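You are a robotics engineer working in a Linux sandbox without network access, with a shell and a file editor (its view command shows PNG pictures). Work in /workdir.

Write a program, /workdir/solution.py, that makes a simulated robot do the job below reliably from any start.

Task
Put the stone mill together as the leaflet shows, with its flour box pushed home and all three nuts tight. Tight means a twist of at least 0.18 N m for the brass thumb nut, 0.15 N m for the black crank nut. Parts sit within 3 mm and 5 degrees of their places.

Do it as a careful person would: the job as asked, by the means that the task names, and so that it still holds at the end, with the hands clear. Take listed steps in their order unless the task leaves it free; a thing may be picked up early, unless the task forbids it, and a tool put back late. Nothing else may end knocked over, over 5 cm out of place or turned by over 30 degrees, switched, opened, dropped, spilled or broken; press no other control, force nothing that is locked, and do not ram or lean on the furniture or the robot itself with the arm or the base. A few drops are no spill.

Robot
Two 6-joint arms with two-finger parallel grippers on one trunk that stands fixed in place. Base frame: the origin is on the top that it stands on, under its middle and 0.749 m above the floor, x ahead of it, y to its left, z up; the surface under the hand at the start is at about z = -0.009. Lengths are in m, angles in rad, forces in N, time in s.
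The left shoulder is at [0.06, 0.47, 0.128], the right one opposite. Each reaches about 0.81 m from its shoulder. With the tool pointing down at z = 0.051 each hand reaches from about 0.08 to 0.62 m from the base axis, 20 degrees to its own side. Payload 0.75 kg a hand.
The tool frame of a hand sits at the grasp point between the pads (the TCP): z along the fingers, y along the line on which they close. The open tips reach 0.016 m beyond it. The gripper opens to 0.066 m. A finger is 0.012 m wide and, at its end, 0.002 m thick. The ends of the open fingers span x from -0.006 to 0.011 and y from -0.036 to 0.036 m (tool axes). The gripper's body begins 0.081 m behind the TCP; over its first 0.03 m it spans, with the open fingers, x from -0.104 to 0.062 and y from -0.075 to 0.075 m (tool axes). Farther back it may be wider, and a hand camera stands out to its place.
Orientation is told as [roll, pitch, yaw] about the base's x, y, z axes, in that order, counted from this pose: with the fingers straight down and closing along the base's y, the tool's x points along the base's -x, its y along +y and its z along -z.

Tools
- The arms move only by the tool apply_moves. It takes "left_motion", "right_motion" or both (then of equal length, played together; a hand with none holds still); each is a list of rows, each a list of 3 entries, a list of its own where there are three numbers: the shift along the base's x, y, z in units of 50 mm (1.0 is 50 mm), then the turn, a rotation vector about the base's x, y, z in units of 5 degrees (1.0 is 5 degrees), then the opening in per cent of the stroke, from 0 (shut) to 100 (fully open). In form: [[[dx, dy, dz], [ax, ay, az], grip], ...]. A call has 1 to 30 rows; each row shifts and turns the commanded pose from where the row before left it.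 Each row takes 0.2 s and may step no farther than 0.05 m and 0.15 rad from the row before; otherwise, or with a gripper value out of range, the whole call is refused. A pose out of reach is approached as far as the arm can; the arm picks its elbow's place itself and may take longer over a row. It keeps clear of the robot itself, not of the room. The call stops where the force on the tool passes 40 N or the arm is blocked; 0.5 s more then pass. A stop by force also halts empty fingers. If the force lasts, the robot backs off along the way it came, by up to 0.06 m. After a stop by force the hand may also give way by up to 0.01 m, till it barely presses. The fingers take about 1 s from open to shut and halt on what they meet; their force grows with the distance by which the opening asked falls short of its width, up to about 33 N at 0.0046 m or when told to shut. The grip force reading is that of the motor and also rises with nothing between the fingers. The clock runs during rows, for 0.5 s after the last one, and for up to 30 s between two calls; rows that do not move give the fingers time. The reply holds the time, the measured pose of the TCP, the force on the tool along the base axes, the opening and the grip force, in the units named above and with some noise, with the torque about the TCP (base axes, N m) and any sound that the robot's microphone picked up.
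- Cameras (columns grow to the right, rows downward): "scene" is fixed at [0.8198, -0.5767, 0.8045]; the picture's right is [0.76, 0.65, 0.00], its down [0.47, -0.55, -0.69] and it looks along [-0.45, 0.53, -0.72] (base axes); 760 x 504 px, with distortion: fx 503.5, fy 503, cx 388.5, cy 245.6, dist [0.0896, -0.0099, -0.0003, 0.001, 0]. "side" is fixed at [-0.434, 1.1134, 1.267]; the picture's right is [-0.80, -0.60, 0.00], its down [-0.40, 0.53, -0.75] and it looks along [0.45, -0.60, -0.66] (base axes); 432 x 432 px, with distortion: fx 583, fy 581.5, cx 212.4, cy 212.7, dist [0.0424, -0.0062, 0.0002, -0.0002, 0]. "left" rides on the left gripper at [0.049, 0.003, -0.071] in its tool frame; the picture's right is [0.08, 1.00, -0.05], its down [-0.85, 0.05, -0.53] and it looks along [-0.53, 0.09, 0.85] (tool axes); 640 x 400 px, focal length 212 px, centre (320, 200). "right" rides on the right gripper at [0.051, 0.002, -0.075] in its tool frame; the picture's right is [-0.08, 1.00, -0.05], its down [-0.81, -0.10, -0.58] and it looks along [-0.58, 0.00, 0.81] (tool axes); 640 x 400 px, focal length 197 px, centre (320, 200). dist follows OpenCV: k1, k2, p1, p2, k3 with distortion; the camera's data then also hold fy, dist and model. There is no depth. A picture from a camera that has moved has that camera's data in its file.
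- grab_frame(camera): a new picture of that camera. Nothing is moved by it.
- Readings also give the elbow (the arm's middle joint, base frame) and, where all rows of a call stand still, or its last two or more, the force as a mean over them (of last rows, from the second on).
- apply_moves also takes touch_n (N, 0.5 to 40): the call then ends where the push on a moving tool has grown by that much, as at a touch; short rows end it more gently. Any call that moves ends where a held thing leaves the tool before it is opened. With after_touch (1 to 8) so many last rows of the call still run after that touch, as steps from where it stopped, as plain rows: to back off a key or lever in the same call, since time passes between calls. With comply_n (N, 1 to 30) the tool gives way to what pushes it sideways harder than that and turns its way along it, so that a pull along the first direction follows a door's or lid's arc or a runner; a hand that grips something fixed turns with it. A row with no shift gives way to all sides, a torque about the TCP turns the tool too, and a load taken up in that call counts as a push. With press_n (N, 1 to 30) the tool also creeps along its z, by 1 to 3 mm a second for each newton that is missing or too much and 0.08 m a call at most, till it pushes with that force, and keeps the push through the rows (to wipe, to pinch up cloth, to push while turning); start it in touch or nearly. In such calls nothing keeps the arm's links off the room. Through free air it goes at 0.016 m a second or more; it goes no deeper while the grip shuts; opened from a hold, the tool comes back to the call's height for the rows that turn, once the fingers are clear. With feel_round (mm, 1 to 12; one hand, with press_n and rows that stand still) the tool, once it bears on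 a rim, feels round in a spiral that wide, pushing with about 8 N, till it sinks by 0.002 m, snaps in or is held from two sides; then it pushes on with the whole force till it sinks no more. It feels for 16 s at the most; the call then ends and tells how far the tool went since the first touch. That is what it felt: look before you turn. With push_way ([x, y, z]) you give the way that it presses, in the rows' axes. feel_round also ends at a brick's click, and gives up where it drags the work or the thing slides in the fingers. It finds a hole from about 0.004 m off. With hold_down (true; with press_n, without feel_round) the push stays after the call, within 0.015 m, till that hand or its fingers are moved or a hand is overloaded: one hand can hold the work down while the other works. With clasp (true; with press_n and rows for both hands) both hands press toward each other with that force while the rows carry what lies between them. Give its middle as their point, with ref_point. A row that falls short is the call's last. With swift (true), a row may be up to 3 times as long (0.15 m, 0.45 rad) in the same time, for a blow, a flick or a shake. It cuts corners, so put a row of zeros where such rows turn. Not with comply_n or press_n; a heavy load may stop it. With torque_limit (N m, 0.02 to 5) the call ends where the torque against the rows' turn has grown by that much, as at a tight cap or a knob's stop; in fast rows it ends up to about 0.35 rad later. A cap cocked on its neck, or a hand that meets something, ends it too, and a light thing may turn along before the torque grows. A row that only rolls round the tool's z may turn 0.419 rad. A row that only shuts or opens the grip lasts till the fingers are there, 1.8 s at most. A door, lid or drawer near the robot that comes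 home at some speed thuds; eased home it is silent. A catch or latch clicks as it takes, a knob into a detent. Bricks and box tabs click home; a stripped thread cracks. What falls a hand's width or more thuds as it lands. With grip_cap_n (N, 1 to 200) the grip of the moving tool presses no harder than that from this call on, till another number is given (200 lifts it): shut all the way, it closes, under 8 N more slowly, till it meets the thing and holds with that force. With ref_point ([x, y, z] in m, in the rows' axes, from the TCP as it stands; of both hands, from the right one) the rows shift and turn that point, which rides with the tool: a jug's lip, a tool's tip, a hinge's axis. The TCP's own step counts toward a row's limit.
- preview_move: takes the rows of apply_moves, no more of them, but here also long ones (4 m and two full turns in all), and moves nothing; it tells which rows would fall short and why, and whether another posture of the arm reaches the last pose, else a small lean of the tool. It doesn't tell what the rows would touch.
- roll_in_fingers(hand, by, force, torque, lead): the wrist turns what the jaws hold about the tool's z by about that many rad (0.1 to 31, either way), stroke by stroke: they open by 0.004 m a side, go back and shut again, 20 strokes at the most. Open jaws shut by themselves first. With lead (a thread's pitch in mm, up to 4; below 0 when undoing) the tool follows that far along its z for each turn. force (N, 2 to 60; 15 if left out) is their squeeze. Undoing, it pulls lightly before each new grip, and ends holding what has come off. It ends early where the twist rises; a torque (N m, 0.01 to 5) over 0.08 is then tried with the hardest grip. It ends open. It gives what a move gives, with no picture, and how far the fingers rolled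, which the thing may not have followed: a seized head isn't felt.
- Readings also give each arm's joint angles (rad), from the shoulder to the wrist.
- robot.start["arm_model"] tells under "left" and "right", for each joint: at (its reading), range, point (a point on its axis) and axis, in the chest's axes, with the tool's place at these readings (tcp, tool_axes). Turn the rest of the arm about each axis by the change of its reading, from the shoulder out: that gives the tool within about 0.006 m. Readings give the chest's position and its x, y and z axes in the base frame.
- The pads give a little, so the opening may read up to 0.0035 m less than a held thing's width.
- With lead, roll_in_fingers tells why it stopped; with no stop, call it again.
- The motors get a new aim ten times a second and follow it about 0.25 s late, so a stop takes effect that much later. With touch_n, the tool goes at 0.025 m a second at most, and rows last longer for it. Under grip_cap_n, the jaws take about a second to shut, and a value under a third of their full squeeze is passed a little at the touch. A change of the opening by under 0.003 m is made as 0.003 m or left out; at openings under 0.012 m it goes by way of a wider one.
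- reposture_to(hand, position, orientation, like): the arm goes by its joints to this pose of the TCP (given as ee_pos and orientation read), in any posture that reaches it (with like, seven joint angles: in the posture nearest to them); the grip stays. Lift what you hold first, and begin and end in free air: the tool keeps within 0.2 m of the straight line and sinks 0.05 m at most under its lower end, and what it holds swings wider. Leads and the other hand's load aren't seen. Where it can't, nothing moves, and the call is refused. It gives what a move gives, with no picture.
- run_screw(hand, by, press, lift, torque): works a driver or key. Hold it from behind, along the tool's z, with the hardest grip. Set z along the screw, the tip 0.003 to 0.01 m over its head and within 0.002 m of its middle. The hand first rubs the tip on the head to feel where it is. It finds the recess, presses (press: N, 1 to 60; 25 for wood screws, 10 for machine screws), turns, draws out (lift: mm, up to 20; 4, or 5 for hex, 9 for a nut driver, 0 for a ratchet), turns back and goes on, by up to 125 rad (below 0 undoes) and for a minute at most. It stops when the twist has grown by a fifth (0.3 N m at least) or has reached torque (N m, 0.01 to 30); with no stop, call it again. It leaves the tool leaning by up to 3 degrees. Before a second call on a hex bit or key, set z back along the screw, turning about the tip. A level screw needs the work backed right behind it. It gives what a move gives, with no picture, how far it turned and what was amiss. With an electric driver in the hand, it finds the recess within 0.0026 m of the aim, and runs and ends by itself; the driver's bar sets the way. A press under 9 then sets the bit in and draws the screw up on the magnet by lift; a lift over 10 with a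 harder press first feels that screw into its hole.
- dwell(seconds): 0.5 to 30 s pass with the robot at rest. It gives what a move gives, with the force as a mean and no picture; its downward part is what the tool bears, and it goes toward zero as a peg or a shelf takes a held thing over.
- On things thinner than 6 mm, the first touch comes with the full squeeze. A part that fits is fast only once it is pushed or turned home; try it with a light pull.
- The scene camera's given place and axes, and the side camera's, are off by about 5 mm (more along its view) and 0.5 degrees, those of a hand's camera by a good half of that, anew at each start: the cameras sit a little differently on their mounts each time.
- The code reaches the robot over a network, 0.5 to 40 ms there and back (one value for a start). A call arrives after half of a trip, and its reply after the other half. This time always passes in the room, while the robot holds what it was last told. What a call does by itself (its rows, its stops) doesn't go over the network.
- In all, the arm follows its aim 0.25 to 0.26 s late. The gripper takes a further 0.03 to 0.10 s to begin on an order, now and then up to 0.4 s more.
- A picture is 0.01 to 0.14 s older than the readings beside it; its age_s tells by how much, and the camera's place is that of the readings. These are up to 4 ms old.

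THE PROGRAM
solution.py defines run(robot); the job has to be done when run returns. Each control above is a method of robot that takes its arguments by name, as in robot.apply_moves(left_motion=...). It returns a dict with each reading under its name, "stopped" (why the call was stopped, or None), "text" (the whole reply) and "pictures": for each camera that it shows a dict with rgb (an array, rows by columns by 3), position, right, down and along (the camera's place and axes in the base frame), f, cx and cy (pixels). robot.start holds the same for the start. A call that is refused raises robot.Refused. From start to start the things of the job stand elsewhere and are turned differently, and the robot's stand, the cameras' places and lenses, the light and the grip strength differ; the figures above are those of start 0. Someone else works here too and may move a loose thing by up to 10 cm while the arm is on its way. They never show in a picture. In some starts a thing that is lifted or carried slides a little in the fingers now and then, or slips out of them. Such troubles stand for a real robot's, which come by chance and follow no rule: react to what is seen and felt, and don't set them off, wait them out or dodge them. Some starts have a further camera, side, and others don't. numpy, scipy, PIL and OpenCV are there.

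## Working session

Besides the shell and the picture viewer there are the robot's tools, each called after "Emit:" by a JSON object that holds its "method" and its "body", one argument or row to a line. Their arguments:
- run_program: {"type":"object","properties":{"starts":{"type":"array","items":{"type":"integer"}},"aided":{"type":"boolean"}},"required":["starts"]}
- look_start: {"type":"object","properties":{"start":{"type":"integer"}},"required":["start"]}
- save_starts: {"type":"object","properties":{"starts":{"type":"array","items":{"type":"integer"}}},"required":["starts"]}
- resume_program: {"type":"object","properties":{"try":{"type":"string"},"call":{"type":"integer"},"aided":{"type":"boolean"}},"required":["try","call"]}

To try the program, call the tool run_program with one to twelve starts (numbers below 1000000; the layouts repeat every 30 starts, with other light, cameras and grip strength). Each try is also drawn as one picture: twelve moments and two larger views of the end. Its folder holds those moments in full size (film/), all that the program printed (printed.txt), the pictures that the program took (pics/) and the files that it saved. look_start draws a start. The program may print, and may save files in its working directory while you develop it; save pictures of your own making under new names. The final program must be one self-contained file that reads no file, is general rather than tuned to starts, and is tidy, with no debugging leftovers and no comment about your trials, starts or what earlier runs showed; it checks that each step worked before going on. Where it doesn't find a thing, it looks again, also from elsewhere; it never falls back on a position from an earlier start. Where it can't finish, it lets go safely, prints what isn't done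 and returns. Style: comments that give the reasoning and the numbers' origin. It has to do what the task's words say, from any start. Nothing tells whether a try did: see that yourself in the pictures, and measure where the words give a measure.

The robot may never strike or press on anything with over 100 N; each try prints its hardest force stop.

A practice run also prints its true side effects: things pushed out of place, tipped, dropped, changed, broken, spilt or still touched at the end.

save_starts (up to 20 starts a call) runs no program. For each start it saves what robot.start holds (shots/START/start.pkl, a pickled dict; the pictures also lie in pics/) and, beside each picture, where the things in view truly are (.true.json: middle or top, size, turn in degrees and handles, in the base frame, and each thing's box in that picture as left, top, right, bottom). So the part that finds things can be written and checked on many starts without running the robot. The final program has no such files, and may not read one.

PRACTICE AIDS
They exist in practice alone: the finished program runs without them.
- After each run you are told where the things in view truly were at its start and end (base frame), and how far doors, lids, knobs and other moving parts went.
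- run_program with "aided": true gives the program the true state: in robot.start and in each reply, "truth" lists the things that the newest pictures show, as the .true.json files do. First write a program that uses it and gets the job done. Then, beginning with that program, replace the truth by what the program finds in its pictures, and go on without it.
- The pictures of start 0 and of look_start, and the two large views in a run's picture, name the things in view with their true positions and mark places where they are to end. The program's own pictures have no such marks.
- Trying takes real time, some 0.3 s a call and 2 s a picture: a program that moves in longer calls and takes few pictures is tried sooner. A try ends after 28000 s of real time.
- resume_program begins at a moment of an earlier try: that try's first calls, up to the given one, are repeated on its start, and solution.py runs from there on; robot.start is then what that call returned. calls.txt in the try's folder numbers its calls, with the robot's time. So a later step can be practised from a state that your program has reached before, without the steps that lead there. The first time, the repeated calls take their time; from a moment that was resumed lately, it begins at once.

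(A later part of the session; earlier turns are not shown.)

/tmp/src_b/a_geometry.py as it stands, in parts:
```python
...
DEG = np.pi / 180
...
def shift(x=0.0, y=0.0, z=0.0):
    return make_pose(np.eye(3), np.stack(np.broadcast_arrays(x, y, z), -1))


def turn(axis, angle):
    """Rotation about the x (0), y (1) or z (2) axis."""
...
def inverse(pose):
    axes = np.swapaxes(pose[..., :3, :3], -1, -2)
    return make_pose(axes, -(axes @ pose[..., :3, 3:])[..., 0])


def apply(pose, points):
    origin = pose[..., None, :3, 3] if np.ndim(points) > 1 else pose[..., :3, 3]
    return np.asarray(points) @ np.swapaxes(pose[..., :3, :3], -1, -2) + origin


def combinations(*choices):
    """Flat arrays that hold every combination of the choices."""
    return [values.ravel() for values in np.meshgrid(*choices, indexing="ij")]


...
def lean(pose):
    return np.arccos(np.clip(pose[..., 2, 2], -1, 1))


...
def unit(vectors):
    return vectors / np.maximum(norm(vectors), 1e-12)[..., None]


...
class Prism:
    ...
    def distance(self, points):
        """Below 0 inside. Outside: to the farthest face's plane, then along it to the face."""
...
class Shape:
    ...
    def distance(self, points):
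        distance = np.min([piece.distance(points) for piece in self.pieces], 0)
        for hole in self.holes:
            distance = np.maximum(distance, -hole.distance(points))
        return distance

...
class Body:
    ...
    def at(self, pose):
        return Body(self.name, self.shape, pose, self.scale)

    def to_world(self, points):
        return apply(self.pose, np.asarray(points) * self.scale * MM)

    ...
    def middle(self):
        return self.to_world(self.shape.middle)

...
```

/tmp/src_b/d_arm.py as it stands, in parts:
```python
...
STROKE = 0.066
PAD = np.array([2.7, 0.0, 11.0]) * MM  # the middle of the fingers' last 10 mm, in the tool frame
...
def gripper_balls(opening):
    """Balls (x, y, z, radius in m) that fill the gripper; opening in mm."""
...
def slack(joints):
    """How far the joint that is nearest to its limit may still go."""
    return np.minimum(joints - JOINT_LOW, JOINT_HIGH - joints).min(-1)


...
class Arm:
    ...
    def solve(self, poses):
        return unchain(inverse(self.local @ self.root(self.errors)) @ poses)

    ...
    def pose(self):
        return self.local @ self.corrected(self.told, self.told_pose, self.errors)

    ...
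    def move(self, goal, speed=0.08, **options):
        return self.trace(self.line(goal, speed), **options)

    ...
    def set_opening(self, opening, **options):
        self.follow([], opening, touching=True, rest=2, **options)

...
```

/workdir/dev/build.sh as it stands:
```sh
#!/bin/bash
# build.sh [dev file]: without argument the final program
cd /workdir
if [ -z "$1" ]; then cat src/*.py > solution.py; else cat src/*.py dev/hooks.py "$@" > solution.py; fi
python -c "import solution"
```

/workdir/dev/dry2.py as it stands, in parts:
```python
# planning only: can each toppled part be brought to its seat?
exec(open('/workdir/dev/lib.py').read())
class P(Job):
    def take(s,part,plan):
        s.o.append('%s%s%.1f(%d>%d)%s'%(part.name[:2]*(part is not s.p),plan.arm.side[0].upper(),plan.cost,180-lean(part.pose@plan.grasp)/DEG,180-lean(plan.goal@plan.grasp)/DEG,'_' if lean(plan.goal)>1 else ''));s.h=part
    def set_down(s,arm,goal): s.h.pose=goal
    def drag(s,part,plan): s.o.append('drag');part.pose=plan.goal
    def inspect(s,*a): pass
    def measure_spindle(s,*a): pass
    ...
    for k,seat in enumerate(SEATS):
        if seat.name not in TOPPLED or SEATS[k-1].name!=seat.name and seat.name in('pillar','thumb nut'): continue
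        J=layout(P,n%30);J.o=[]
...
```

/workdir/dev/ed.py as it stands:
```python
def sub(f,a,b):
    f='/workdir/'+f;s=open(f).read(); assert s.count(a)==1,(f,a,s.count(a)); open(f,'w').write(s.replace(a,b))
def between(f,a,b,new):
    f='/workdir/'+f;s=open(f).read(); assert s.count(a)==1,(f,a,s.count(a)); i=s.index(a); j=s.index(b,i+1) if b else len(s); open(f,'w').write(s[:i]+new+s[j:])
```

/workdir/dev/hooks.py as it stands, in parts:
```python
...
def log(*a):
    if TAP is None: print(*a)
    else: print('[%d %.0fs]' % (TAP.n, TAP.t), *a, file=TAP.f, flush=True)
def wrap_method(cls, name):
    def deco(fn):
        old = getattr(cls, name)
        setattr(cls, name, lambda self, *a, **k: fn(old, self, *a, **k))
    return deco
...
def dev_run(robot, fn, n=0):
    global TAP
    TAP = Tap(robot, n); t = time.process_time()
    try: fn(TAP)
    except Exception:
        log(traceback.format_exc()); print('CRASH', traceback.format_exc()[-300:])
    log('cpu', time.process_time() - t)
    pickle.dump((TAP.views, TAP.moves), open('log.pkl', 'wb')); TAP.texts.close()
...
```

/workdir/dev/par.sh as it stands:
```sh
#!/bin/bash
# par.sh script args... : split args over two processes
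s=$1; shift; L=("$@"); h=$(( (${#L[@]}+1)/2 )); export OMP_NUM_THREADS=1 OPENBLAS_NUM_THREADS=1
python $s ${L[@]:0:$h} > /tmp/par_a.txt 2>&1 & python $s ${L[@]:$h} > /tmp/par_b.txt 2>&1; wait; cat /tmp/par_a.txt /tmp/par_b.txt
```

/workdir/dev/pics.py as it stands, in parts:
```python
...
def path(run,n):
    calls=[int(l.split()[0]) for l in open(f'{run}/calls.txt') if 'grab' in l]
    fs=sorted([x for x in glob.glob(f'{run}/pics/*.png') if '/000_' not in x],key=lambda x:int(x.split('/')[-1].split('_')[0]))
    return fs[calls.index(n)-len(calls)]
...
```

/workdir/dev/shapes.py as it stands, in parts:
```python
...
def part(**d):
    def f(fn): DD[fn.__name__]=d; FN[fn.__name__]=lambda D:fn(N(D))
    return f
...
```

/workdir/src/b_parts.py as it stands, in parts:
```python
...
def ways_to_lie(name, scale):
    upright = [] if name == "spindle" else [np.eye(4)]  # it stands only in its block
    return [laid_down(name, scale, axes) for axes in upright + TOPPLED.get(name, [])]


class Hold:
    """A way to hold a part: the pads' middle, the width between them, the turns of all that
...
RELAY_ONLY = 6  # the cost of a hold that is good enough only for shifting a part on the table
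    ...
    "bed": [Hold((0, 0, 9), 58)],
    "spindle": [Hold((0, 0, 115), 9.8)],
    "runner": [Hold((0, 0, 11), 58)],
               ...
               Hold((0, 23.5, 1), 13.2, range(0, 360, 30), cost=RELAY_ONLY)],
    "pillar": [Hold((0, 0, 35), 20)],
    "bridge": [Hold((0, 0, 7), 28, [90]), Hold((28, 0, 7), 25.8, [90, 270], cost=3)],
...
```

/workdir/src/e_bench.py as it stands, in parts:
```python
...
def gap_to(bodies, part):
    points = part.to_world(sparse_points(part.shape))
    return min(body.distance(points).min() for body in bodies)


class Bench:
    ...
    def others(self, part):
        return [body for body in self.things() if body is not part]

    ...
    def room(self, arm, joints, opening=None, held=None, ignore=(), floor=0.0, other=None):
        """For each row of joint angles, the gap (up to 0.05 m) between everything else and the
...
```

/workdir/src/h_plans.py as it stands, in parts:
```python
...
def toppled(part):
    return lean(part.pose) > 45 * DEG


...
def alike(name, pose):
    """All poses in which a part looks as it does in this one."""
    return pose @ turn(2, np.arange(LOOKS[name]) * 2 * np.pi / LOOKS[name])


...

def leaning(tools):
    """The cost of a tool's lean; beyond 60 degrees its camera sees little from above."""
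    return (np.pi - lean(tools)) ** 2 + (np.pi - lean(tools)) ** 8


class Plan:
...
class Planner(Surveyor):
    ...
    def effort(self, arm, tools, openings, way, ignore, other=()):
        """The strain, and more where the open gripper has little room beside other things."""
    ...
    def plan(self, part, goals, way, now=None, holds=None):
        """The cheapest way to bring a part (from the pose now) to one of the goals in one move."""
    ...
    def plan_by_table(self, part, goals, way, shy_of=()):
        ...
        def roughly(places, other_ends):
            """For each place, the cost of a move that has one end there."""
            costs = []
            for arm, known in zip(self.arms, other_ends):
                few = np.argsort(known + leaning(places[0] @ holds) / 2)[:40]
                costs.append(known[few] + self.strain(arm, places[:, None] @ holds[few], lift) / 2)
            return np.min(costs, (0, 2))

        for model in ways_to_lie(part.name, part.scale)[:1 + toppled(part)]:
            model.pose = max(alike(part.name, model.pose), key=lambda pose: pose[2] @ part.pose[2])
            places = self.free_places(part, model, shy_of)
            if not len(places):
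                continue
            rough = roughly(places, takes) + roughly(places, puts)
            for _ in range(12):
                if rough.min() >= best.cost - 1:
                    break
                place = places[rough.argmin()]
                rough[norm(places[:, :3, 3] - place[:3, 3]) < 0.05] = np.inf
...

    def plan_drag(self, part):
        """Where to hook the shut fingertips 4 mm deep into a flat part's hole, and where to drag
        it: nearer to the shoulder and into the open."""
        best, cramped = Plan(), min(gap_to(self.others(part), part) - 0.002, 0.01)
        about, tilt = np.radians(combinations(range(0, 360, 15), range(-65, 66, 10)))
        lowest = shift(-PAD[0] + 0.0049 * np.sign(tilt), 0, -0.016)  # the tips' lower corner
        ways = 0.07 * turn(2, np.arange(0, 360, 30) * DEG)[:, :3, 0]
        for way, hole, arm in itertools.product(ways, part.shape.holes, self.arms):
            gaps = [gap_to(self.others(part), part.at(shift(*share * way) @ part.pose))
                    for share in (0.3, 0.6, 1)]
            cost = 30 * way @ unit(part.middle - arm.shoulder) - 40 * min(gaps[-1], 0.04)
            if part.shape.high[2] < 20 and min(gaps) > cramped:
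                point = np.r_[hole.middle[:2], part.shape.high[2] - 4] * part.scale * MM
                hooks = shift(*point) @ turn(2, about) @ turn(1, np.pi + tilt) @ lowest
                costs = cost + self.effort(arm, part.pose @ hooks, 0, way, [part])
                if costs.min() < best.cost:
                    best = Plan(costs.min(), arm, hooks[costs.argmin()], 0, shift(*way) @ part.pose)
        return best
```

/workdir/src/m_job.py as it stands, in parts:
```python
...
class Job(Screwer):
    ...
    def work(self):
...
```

```bash
cd /workdir && cat /tmp/bash_jobs.1000/02c6f5e378fe/std* | cut -c1-200; time dev/par.sh dev/dry2.py $(seq 0 15) | cut -c1-330
```

```text
real	16m3.062s
user	30m29.811s
sys	0m20.228s
0 74s sim 1760 [thuNL3.4/0 [boxL4.1/-40 !7s [busR5.0/-10 bedR4.7/40 runL5.6/-40 <r a128 t40> [thuNR3.7/0 <l a293 t0> <r a113 t30> craR4.9/30 <l a135 t20>
1 52s sim 1694 [busR4.2/0 [thuNR2.9/0 !3s runR5.4/40 casR5.3/40 <r a285 t0> <r a128 t20> <r a293 t0> <l a90 t50>
2 66s sim 1718 [bedR3.8/0 [thuNR2.6/0 !9s !2s runR5.7/-50 !5s casL5.2/-40 <r a293 t0> <r a285 t0> <r a293 t0> <l a75 t50>
3 60s sim 1722 [runR4.0/0 [busL5.8/30 !5s casR4.6/20 [briR0.6/-35 
     At the bridge: the bridge had to be dragged into reach. briR4.6/40 <r a293 t0> <l a135 t30> <r a300 t0> !2s <l a98 t40>
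4 66s sim 1611 [bedR4.9/0 !4s !3s <l a293 t0> [thuNR3.5/-10 <l a293 t0> <l a293 t0> <l a240 t10>
5 57s sim 1666 [hopL2.4/-6 !2s runR6.1/50 casL5.2/-10 <r a113 t40> [thuNR3.9/0 <l a285 t0> <l a120 t20> craR4.6/40 <l a143 t20>
6 60s sim 1705 [pilL4.1/0 !5s [busR5.2/-20 [runL5.9/0 runL4.9/40 [briR4.6/0 <l a128 t30> <l a285 t0> <l a120 t20> craNR4.6/-50 <l a135 t20>
7 56s sim 1590 [casL3.5/-10 !4s busL4.5/0 !3s briL6.4/-30 <r a300 t0> <l a293 t0> <r a300 t0> craL5.3/-50 <l a158 t20>
8 61s sim 1682 [craNL3.3/0 !5s [busL4.9/-20 !none7s !2s runR4.6/40 !6s <r a300 t0> <l a300 t0> <r a300 t0> <l a105 t30>
9 54s sim 1547 [hopL2.0/-6 !3s <l a293 t0> <l a293 t0> <l a293 t0> craR4.6/-50 <l a270 t10>
10 52s sim 1813 [bedL4.4/0 [busR5.2/-10 !2s runR4.7/40 [casR5.6/-10 casL4.6/-20 briR5.0/40 <r a105 t40> <l a293 t0> <r a120 t40> [craR4.8/10 <l a113 t30>
11 58s sim 1691 [runL4.2/0 [boxR3.8/-10 [busL4.5/-20 !5s runL5.0/40 !4s <l a128 t30> thuNL4.6/-50 !2s <l a285 t0> <r a105 t40> <l a143 t20>
12 82s sim 1674 [casR6.4/-20 !2s [busL4.2/-30 [runL7.1/40 !11s !3s runL5.2/40 !3s !3s [casR4.9/-10 [briR4.3/0 <l a285 t0> <l a285 t0> <l a285 t0> <l a278 t10>
13 50s sim 1600 [bedR5.5/-40 !3s runL5.8/50 casL4.6/-20 <l a300 t0> !3s <l a285 t0> <l a300 t0> craR4.6/-50 [craNR3.9/-10 <l a158 t0>
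14 57s sim 1742 [hopL2.7/-6 !4s [busL5.1/-30 [bedR5.3/0 runL5.6/40 casL4.7/30 briR7.1/40 !2s <r a120 t30> <l a300 t0> <r a128 t30> <l a105 t40>
15 61s sim 1651 [casR2.6/0 !4s !2s runR4.9/40 <r a285 t0> <r a300 t0> <r a293 t0> <l a90 t50>
16 61s sim 1773 [runL3.6/0 [briL3.4/0 [craNL3.1/10 !3s [bedR5.1/-20 runL4.6/40 <l a120 t20> [thuNR4.1/-10 <l a293 t0> <l a128 t20> <l a128 t30>
17 146s sim 1630 [bedL3.6/0 [boxL3.9/40 !3s !24s !2s runL5.3/-50 <l a293 t0> <l a285 t0> <l a293 t0> !4s !none24s !18s <l a173 t0>
18 64s sim 1672 [briL5.1/30 !3s [thuNL3.1/0 !3s [busR4.8/-10 [bedR4.7/0 runL6.3/50 <l a300 t0> <l a285 t0> <l a300 t0> [craR4.6/-20 <l a293 t10>
19 50s sim 1709 [casL3.4/0 [busL5.9/-30 busL4.8/-10 bedR5.4/40 !4s runL5.4/-40 casL4.6/30 pilL4.5/40 <r a120 t30> <l a300 t0> <r a135 t30> <l a105 t40>
20 58s sim 1632 [runL2.8/0 [busL4.4/40 !2s !2s <l a285 t0> <l a285 t0> <l a285 t10> <r a75 t50>
21 46s sim 1675 [bedL4.7/10 [runL4.9/0 busL4.6/-10 runL5.5/40 casR4.7/30 <r a135 t20> <l a300 t0> <r a135 t20> <l a113 t40>
22 61s sim 1718 [bedR4.4/0 !3s [runR5.5/0 runR4.8/-40 !6s !2s <r a285 t0> <l a135 t20> <r a293 t0> <l a98 t40>
23 67s sim 1724 [casL2.9/-10 [pilL3.6/-10 [busL4.9/40 !3s [bedL4.6/30 runL5.4/40 !2s <r a135 t30> <l a285 t0> <r a128 t30> <l a180 t20>
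24 51s sim 1671 [runR3.7/-10 [hopR2.3/-6 !4s runR5.6/50 casR5.2/-30 <r a293 t0> <r a300 t0> <r a293 t0> <l a75 t50>
25 54s sim 1616 [busL4.1/0 [pilL3.3/0 !2s briR4.7/-40 <l a300 t0> <l a285 t0> <l a300 t0> <l a195 t20>
26 61s sim 1678 [briL3.1/0 [bedR5.1/10 runL5.3/40 <l a143 t20> [thuNR3.7/-10 <l a285 t0> <l a150 t10> [craR4.1/0 <l a203 t10>
27 65s sim 1687 [hopL3.0/-6 !8s [runL5.6/10 runL4.9/40 casL4.7/-20 briR5.3/-50 <l a120 t20> [thuNR4.1/-20 <l a285 t0> <l a143 t20> <l a158 t20>
28 47s sim 1808 [runL3.8/0 [casL3.3/0 !2s [busR5.5/10 casL4.5/20 <r a105 t40> [thuNR4.5/-20 <l a293 t0> <r a105 t40> [craR4.4/0 <l a120 t30>
29 68s sim 1617 !3s !2s runL5.4/-50 !3s [casR4.9/-10 [briR4.3/0 <l a278 t0> [thuNR3.5/-10 <l a293 t0> <l a285 t0> craR4.7/-50 !none1s !none3s !4s <l a285 t10>
Still running in the background as job /tmp/bash_jobs.1000/4f044dcc5fdd (pid 13957).
```

```bash
cd /workdir && cat /tmp/par_a.txt /tmp/par_b.txt | cut -c1-400
```

```text
0 132s bus180:R12.2(50>39)_,R5.6(40>50),L3.6(0>0) | spi90:R5.4(20>20)_,R3.8(40>50) | hop180:R8.3(50>48)_,R3.9(42>40) | pil90:L3.7(50>39) | thuN90:L4.9(48>50),L2.2(10>9) | cra88:R7.5(48>40),L3.1(30>29) | craN180:L4.9(50>39)_,L3.4(40>49)
1 105s bus90:L5.9(42>50),R3.9(0>0) | spi90:R4.7(33>44)_,R2.5(39>39) | hop180:R8.0(50>48)_,R3.6(42>40) | pil90:R5.8(15>0)_,R4.6(50>39) | thuN90:L5.1(42>50) | cra88:R6.4(48>40),R2.2(9>9) | craN90:R3.9(50>39)
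2 59s bus180:L13.4(50>40)_,R4.8(50>40),R3.2(0>0) | spi90:R5.1(9>9)_,R3.2(50>40) | hop82:R3.7(51>30) | pil90:L4.4(50>40) | thuN180:R5.4(50>42)_,R3.6(51>40) | cra88:R16.0(34>70) | craN180:R5.8(50>48)_,R3.4(40>50)
3 109s bus90:L9.6(15>15)_,L6.2(42>50),R4.3(0>0) | spi90:caR3.2(9>9),crR3.4(0>0) FAIL[ 0.43 -0.22] | hop180:L8.3(50>48)_,L3.9(42>40) | pil90:L4.9(51>39) | thuN90:L3.6(50>39) | cra88:R6.7(48>40),R2.5(19>20) | craN90:R4.0(40>50)
4 156s bus180:L11.7(50>39)_,L4.7(51>40),L3.2(0>0) | spi90:R5.4(15>15)_,L3.4(50>40) | hop180:L7.8(50>48)_,L3.1(51>30) | pil90:L3.8(51>40) | thuN90:R4.7(42>50),L2.3(10>10) | cra88:R8.9(39>59),L2.6(10>10) | craN90:L4.0(48>50)
5 93s bus180:L13.2(50>42)_,L5.1(51>40),L3.5(0>0) | spi90:R7.7(51>51)_,R4.0(40>50) | hop180:L8.3(50>49)_,L3.7(52>30) | pil90:L4.3(40>50) | thuN90:R4.9(40>50) | cra88:R7.8(49>40),L3.0(19>19) | craN90:L3.9(42>50)
6 171s bus90:R5.8(50>40),L3.9(0>0) | spi90:R4.9(40>50) | hop180:R8.2(50>48)_,L3.4(51>30) | pil90:L5.7(17>17)_,L4.1(51>40) | thuN180:L5.1(50>42)_,L3.4(51>40) | cra88:R7.5(48>40),L3.0(29>29) | craN180:R5.3(50>39)_,L3.4(50>40)
7 92s bus180:L9.4(50>42)_,L5.3(40>50),L3.7(0>0) | spi90:R3.8(15>19)_,R2.7(38>39) | hop180:R8.2(50>48)_,R3.8(51>30) | pil90:L4.0(40>50) | thuN180:R5.4(50>42)_,L3.5(50>40) | cra88:R7.5(40>50),R2.6(19>19) | craN90:R4.6(0>0)_,R3.8(51>39)
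8 83s bus180:R9.3(50>39)_,R6.1(40>50),L4.0(0>0) | spi90:hoR2.7(6>6) FAIL[ 0.56 -0.09] | hop82:R4.0(51>30) | pil90:L4.2(40>49) | thuN90:R4.8(15>0)_,R4.0(51>40) | cra88:R6.8(48>40),R2.6(19>20) | craN90:R3.8(50>40)
9 98s bus90:R5.4(50>40),L3.8(0>0) | spi90:L4.9(19>19)_,L3.1(50>40) | hop180:L7.8(50>47)_,L3.3(51>30) | pil90:L4.0(51>40) | thuN90:L3.5(50>40) | cra88:R7.0(48>40),L2.6(20>20) | craN180:L5.1(50>42)_,L3.3(51>40)
10 94s bus180:R9.4(50>42)_,R5.9(40>50),L4.3(0>0) | spi90:R6.4(30>30)_,L3.8(50>40) | hop180:L8.3(50>48)_,L3.7(51>30) | pil90:L4.1(40>50) | thuN180:L5.2(50>39)_,L3.6(51>40) | cra88: FAIL[ 0.58 -0.16] | craN180:R5.6(40>50)_,L3.7(50>40)
11 102s bus90:L11.5(24>19)_,L4.9(50>40),L3.5(0>0) | spi90: FAIL[0.61 0.01] | hop82:L3.6(52>30) | pil90:L5.2(17>9)_,L4.0(51>39) | thuN180:R5.7(50>39)_,L3.8(51>39) | cra88:R7.4(48>40),L3.0(19>19) | craN180:L4.9(50>39)_,L3.5(51>39)
12 77s bus180:L13.0(50>42)_,L4.7(40>50),L3.2(0>0) | spi90:L5.8(15>15)_,L3.2(50>40) | hop82:L4.1(52>40) | pil90:L4.5(17>9)_,L3.5(50>40) | thuN180:L4.6(50>40)_,L3.0(40>50) | cra88:R6.9(47>40),L2.5(10>10) | craN90:R4.1(50>40),L2.5(20>20)
13 104s bus180:L13.8(50>48)_,L4.8(50>40),L3.3(0>0) | spi90:caL2.9(19>19),thR4.1(20>20) FAIL[ 0.54 -0.02] | hop180:R8.3(50>48)_,L3.6(51>30) | pil90:L4.6(0>0)_,L3.9(40>50) | thuN180:L4.8(50>39)_,L3.3(40>50) | cra88:R7.3(48>40),L2.8(20>20) | craN180:R5.4(50>42)_,L3.6(50>40)
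14 101s bus90:R6.8(42>50),L4.5(10>10) | spi90:R3.8(50>40) | hop180:L8.1(50>48)_,L3.6(51>30) | pil90:L4.3(50>40) | thuN180:L5.1(50>39)_,L3.5(51>40) | cra88:R7.6(49>40),R3.0(29>29) | craN90:R5.0(48>50)
15 140s bus180:R13.6(50>48)_,R4.9(51>40),R3.3(0>0) | spi90:R6.1(30>30)_,R3.6(50>40) | hop180:L8.2(50>48)_,R3.6(51>30) | pil90:R6.2(17>17)_,R4.7(51>40) | thuN90:R4.2(40>50) | cra88:R6.2(47>40),R2.1(9>9) | craN180:R5.2(50>42)_,R3.5(51>40)
```

```bash
cd /workdir && cat > /tmp/e.py <<'EOF'
import sys; sys.path.insert(0,'/workdir/dev')
from ed import *
f='src/h_plans.py'
between(f,'    def plan_drag(self',None,'''    def hooks(self, part, way):
        """Points at which the shut fingertips can drag a part that way, with their costs: 4 mm
        deep in a flat part's holes, or else just over the table behind the part."""
        top = part.shape.high[2]
        holes = [part.to_world([*hole.middle[:2], top - 4]) for hole in part.shape.holes]
        behind = part.middle - np.outer(np.arange(0, 0.12, 0.002), unit(way))
        behind = [behind[np.argmax(part.distance(behind) > gap)] for gap in (0.01, 0.03)]
        return ([(point, 0) for point in holes if top < 20 and not toppled(part)]
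                + [(np.r_[point[:2], self.table + 0.002], 3) for point in behind])

    def plan_drag(self, part):
        """Where to hook a part, and where to drag it: nearer to the shoulder and into the open."""
        best, cramped = Plan(), min(gap_to(self.others(part), part) - 0.002, 0.01)
        about, tilt = np.radians(combinations(range(0, 360, 15), range(-65, 66, 10)))
        lowest = shift(-PAD[0] + 0.0049 * np.sign(tilt), 0, -0.016)  # the tips' lower corner
        for way in 0.07 * turn(2, np.arange(0, 360, 30) * DEG)[:, :3, 0]:
            gaps = [gap_to(self.others(part), part.at(shift(*share * way) @ part.pose))
                    for share in (0.3, 0.6, 1)]
            hooks = self.hooks(part, way) if min(gaps) > cramped else []
            for (point, cost), arm in itertools.product(hooks, self.arms):
                tools = shift(*point) @ turn(2, about) @ turn(1, np.pi + tilt) @ lowest
                tips = apply(tools, gripper_balls(0)[:, :3])
                clear = np.all(part.distance(tips) > gripper_balls(0)[:, 3] - 0.003 * (not cost), 1)
                costs = np.where(clear, self.effort(arm, tools, 0, way, [part]), np.inf)
                costs += cost + 30 * way @ unit(part.middle - arm.shoulder) - 40 * min(gaps[-1], 0.04)
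                if costs.min() < best.cost:
                    best = Plan(costs.min(), arm, inverse(part.pose) @ tools[costs.argmin()], 0,
                                shift(*way) @ part.pose)
        return best
''')
sub('src/b_parts.py','"spindle": [Hold((0, 0, 115), 9.8)],','"spindle": [Hold((0, 0, 115), 9.8), *(Hold((0, 0, z), 9.8, cost=RELAY_ONLY) for z in (55, 85))],')
sub('src/b_parts.py','"pillar": [Hold((0, 0, 35), 20)],','"pillar": [Hold((0, 0, 35), 20)],')
EOF
python /tmp/e.py; sed -i 's/^        if seat.name not in TOPPLED or/        if seat.name not in os.environ.get("ONLY",seat.name).split(",") or seat.name not in TOPPLED or/; s/^class P(Job):/import os\nclass P(Job):/' dev/dry2.py; time ONLY=spindle,crank dev/par.sh dev/dry2.py 3 8 10 11 13 33 38 40 41 43 | cut -c1-300; OMP_NUM_THREADS=1 python dev/dry.py 3
```

```text
3 37s spi90:R3.6(0>12)_,R2.6(39>40) | cra88:R6.8(49>40),R2.5(19>20)
8 26s spi90:R5.0(0>0)_,R3.7(40>50) | cra88:R6.8(47>40),R2.6(19>20)
10 30s spi90:R4.2(19>7)_,R3.0(39>39) | cra88:R48.4(15>90)
11 35s spi90:L4.7(29>32)_,L2.5(38>39) | cra88:R7.5(48>40),L3.1(30>29)
13 40s spi90:R4.7(17>26)_,L2.8(39>40) | cra88:R7.3(48>40),L2.8(20>20)
33 36s spi90:R3.7(9>21)_,R2.6(39>40) | cra88:R6.7(48>40),R2.5(19>20)
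38 24s spi90:L5.8(42>49) | cra88:R7.0(48>40),R2.6(19>20)
40 84s spi90:R7.0(0>12)_,R3.0(39>39) | cra88:R8.0(40>50),L3.1(19>20)
41 33s spi90:L4.3(30>32)_,L2.4(38>39) | cra88:R7.4(48>40),L3.0(19>19)
43 32s spi90:R5.1(0>0)_,L3.5(50>40) | cra88:R7.1(48>40),L2.8(20>20)
3 62s sim 1720 [runR4.0/0 [busL5.8/30 !4s casR4.6/20 [briR0.6/-35 
     At the bridge: the bridge had to be dragged into reach. briR4.6/40 <r a293 t0> <l a135 t30> <r a300 t0> <l a98 t40>
real	3m30.031s
user	5m34.280s
sys	0m40.036s
```

```bash
cd /workdir && cat > /tmp/e.py <<'EOF'
import sys; sys.path.insert(0,'/workdir/dev')
from ed import *
f='src/h_plans.py'
sub(f,'''        for model in ways_to_lie(part.name, part.scale)[:1 + toppled(part)]:
            model.pose = max(alike(part.name, model.pose), key=lambda pose: pose[2] @ part.pose[2])
''','''        for model in ways_to_set_down(part):
''')
sub(f,'def leaning(tools):','''def ways_to_set_down(part):
    """Upright; a toppled part also on the side that is most nearly down already."""
    models = ways_to_lie(part.name, part.scale)
    sides = [model.at(pose) for model in models for pose in alike(part.name, model.pose)
             if toppled(part) and abs(lean(pose) - 90 * DEG) < 10 * DEG]
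    sides.sort(key=lambda side: -side.pose[2, :3] @ part.pose[2, :3])
    return [model for model in models if not toppled(model)] + sides[:1]


def leaning(tools):''')
EOF
python /tmp/e.py; cat > dev/x_drop.py <<'EOF'
LIMIT = 9000
DROPS = {'214': 'spindle,thumb nut,crank', '216': 'bush,hopper,crank nut', '217': 'spindle,pillar,bridge', '219': 'bed,casing,crank,crank nut',
         '221': 'spindle,thumb nut', '222': 'bush,pillar,crank', '224': 'runner,hopper,thumb nut', '225': 'spindle,crank nut',
         '226': 'bush,thumb nut,crank nut', '228': 'pillar,hopper,crank', '231': 'bush,bridge,thumb nut', '232': 'pillar,crank,crank nut'}
DROP = DROPS.get(os.getcwd()[-3:], '').split(',')
@wrap_method(Hands, 'take')
def _(old, s, part, plan):
    old(s, part, plan); arm = plan.arm
    if part.name in DROP and s.todo[0].name == part.name:
        DROP.remove(part.name); log('DROPPING', part.name)
        a = {'spindle': 5, 'pillar': 25, 'bush': 35, 'thumb nut': 60, 'crank nut': 60, 'crank': 30}.get(part.name, 15)
        goals = np.array([shift(z=.015 * (a > 20)) @ arm.pose @ turn(k, g * a * DEG) for k in (0, 1) for g in (-1, 1)])
        q = arm.solve(goals); ok = (slack(q) > 0) & (s.room(arm, q, held=arm.held) > .004)
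        if ok.any(): arm.move(goals[ok][-1])
        held, arm.held = arm.held, None
        arm.set_opening(STROKE); arm.move(shift(z=.06) @ arm.pose); arm.held = held
        arm.set_opening(0); arm.set_opening(0)
def run(robot): dev_run(robot, lambda tap: (log(os.getcwd(), DROP), Job(tap).work()))
EOF
ONLY=spindle,crank dev/par.sh dev/dry2.py 10 2 | cut -c1-300; head -1 runs/023_start124/out.log; dev/build.sh dev/x_drop.py
```

```text
10 51s spi90:R5.9(42>50) | cra88:R13.3(12>12)_,R7.4(47>40),L3.2(30>30)
2 55s spi90:R5.1(0>0)_,R3.5(40>50) | cra88:R15.0(19>19)_,R6.2(49>40),R1.9(9>9)
[0 0s] /workdir/runs/023_start124 {'OPENBLAS_NUM_THREADS': '1', 'OMP_NUM_THREADS': '1'} 2
```

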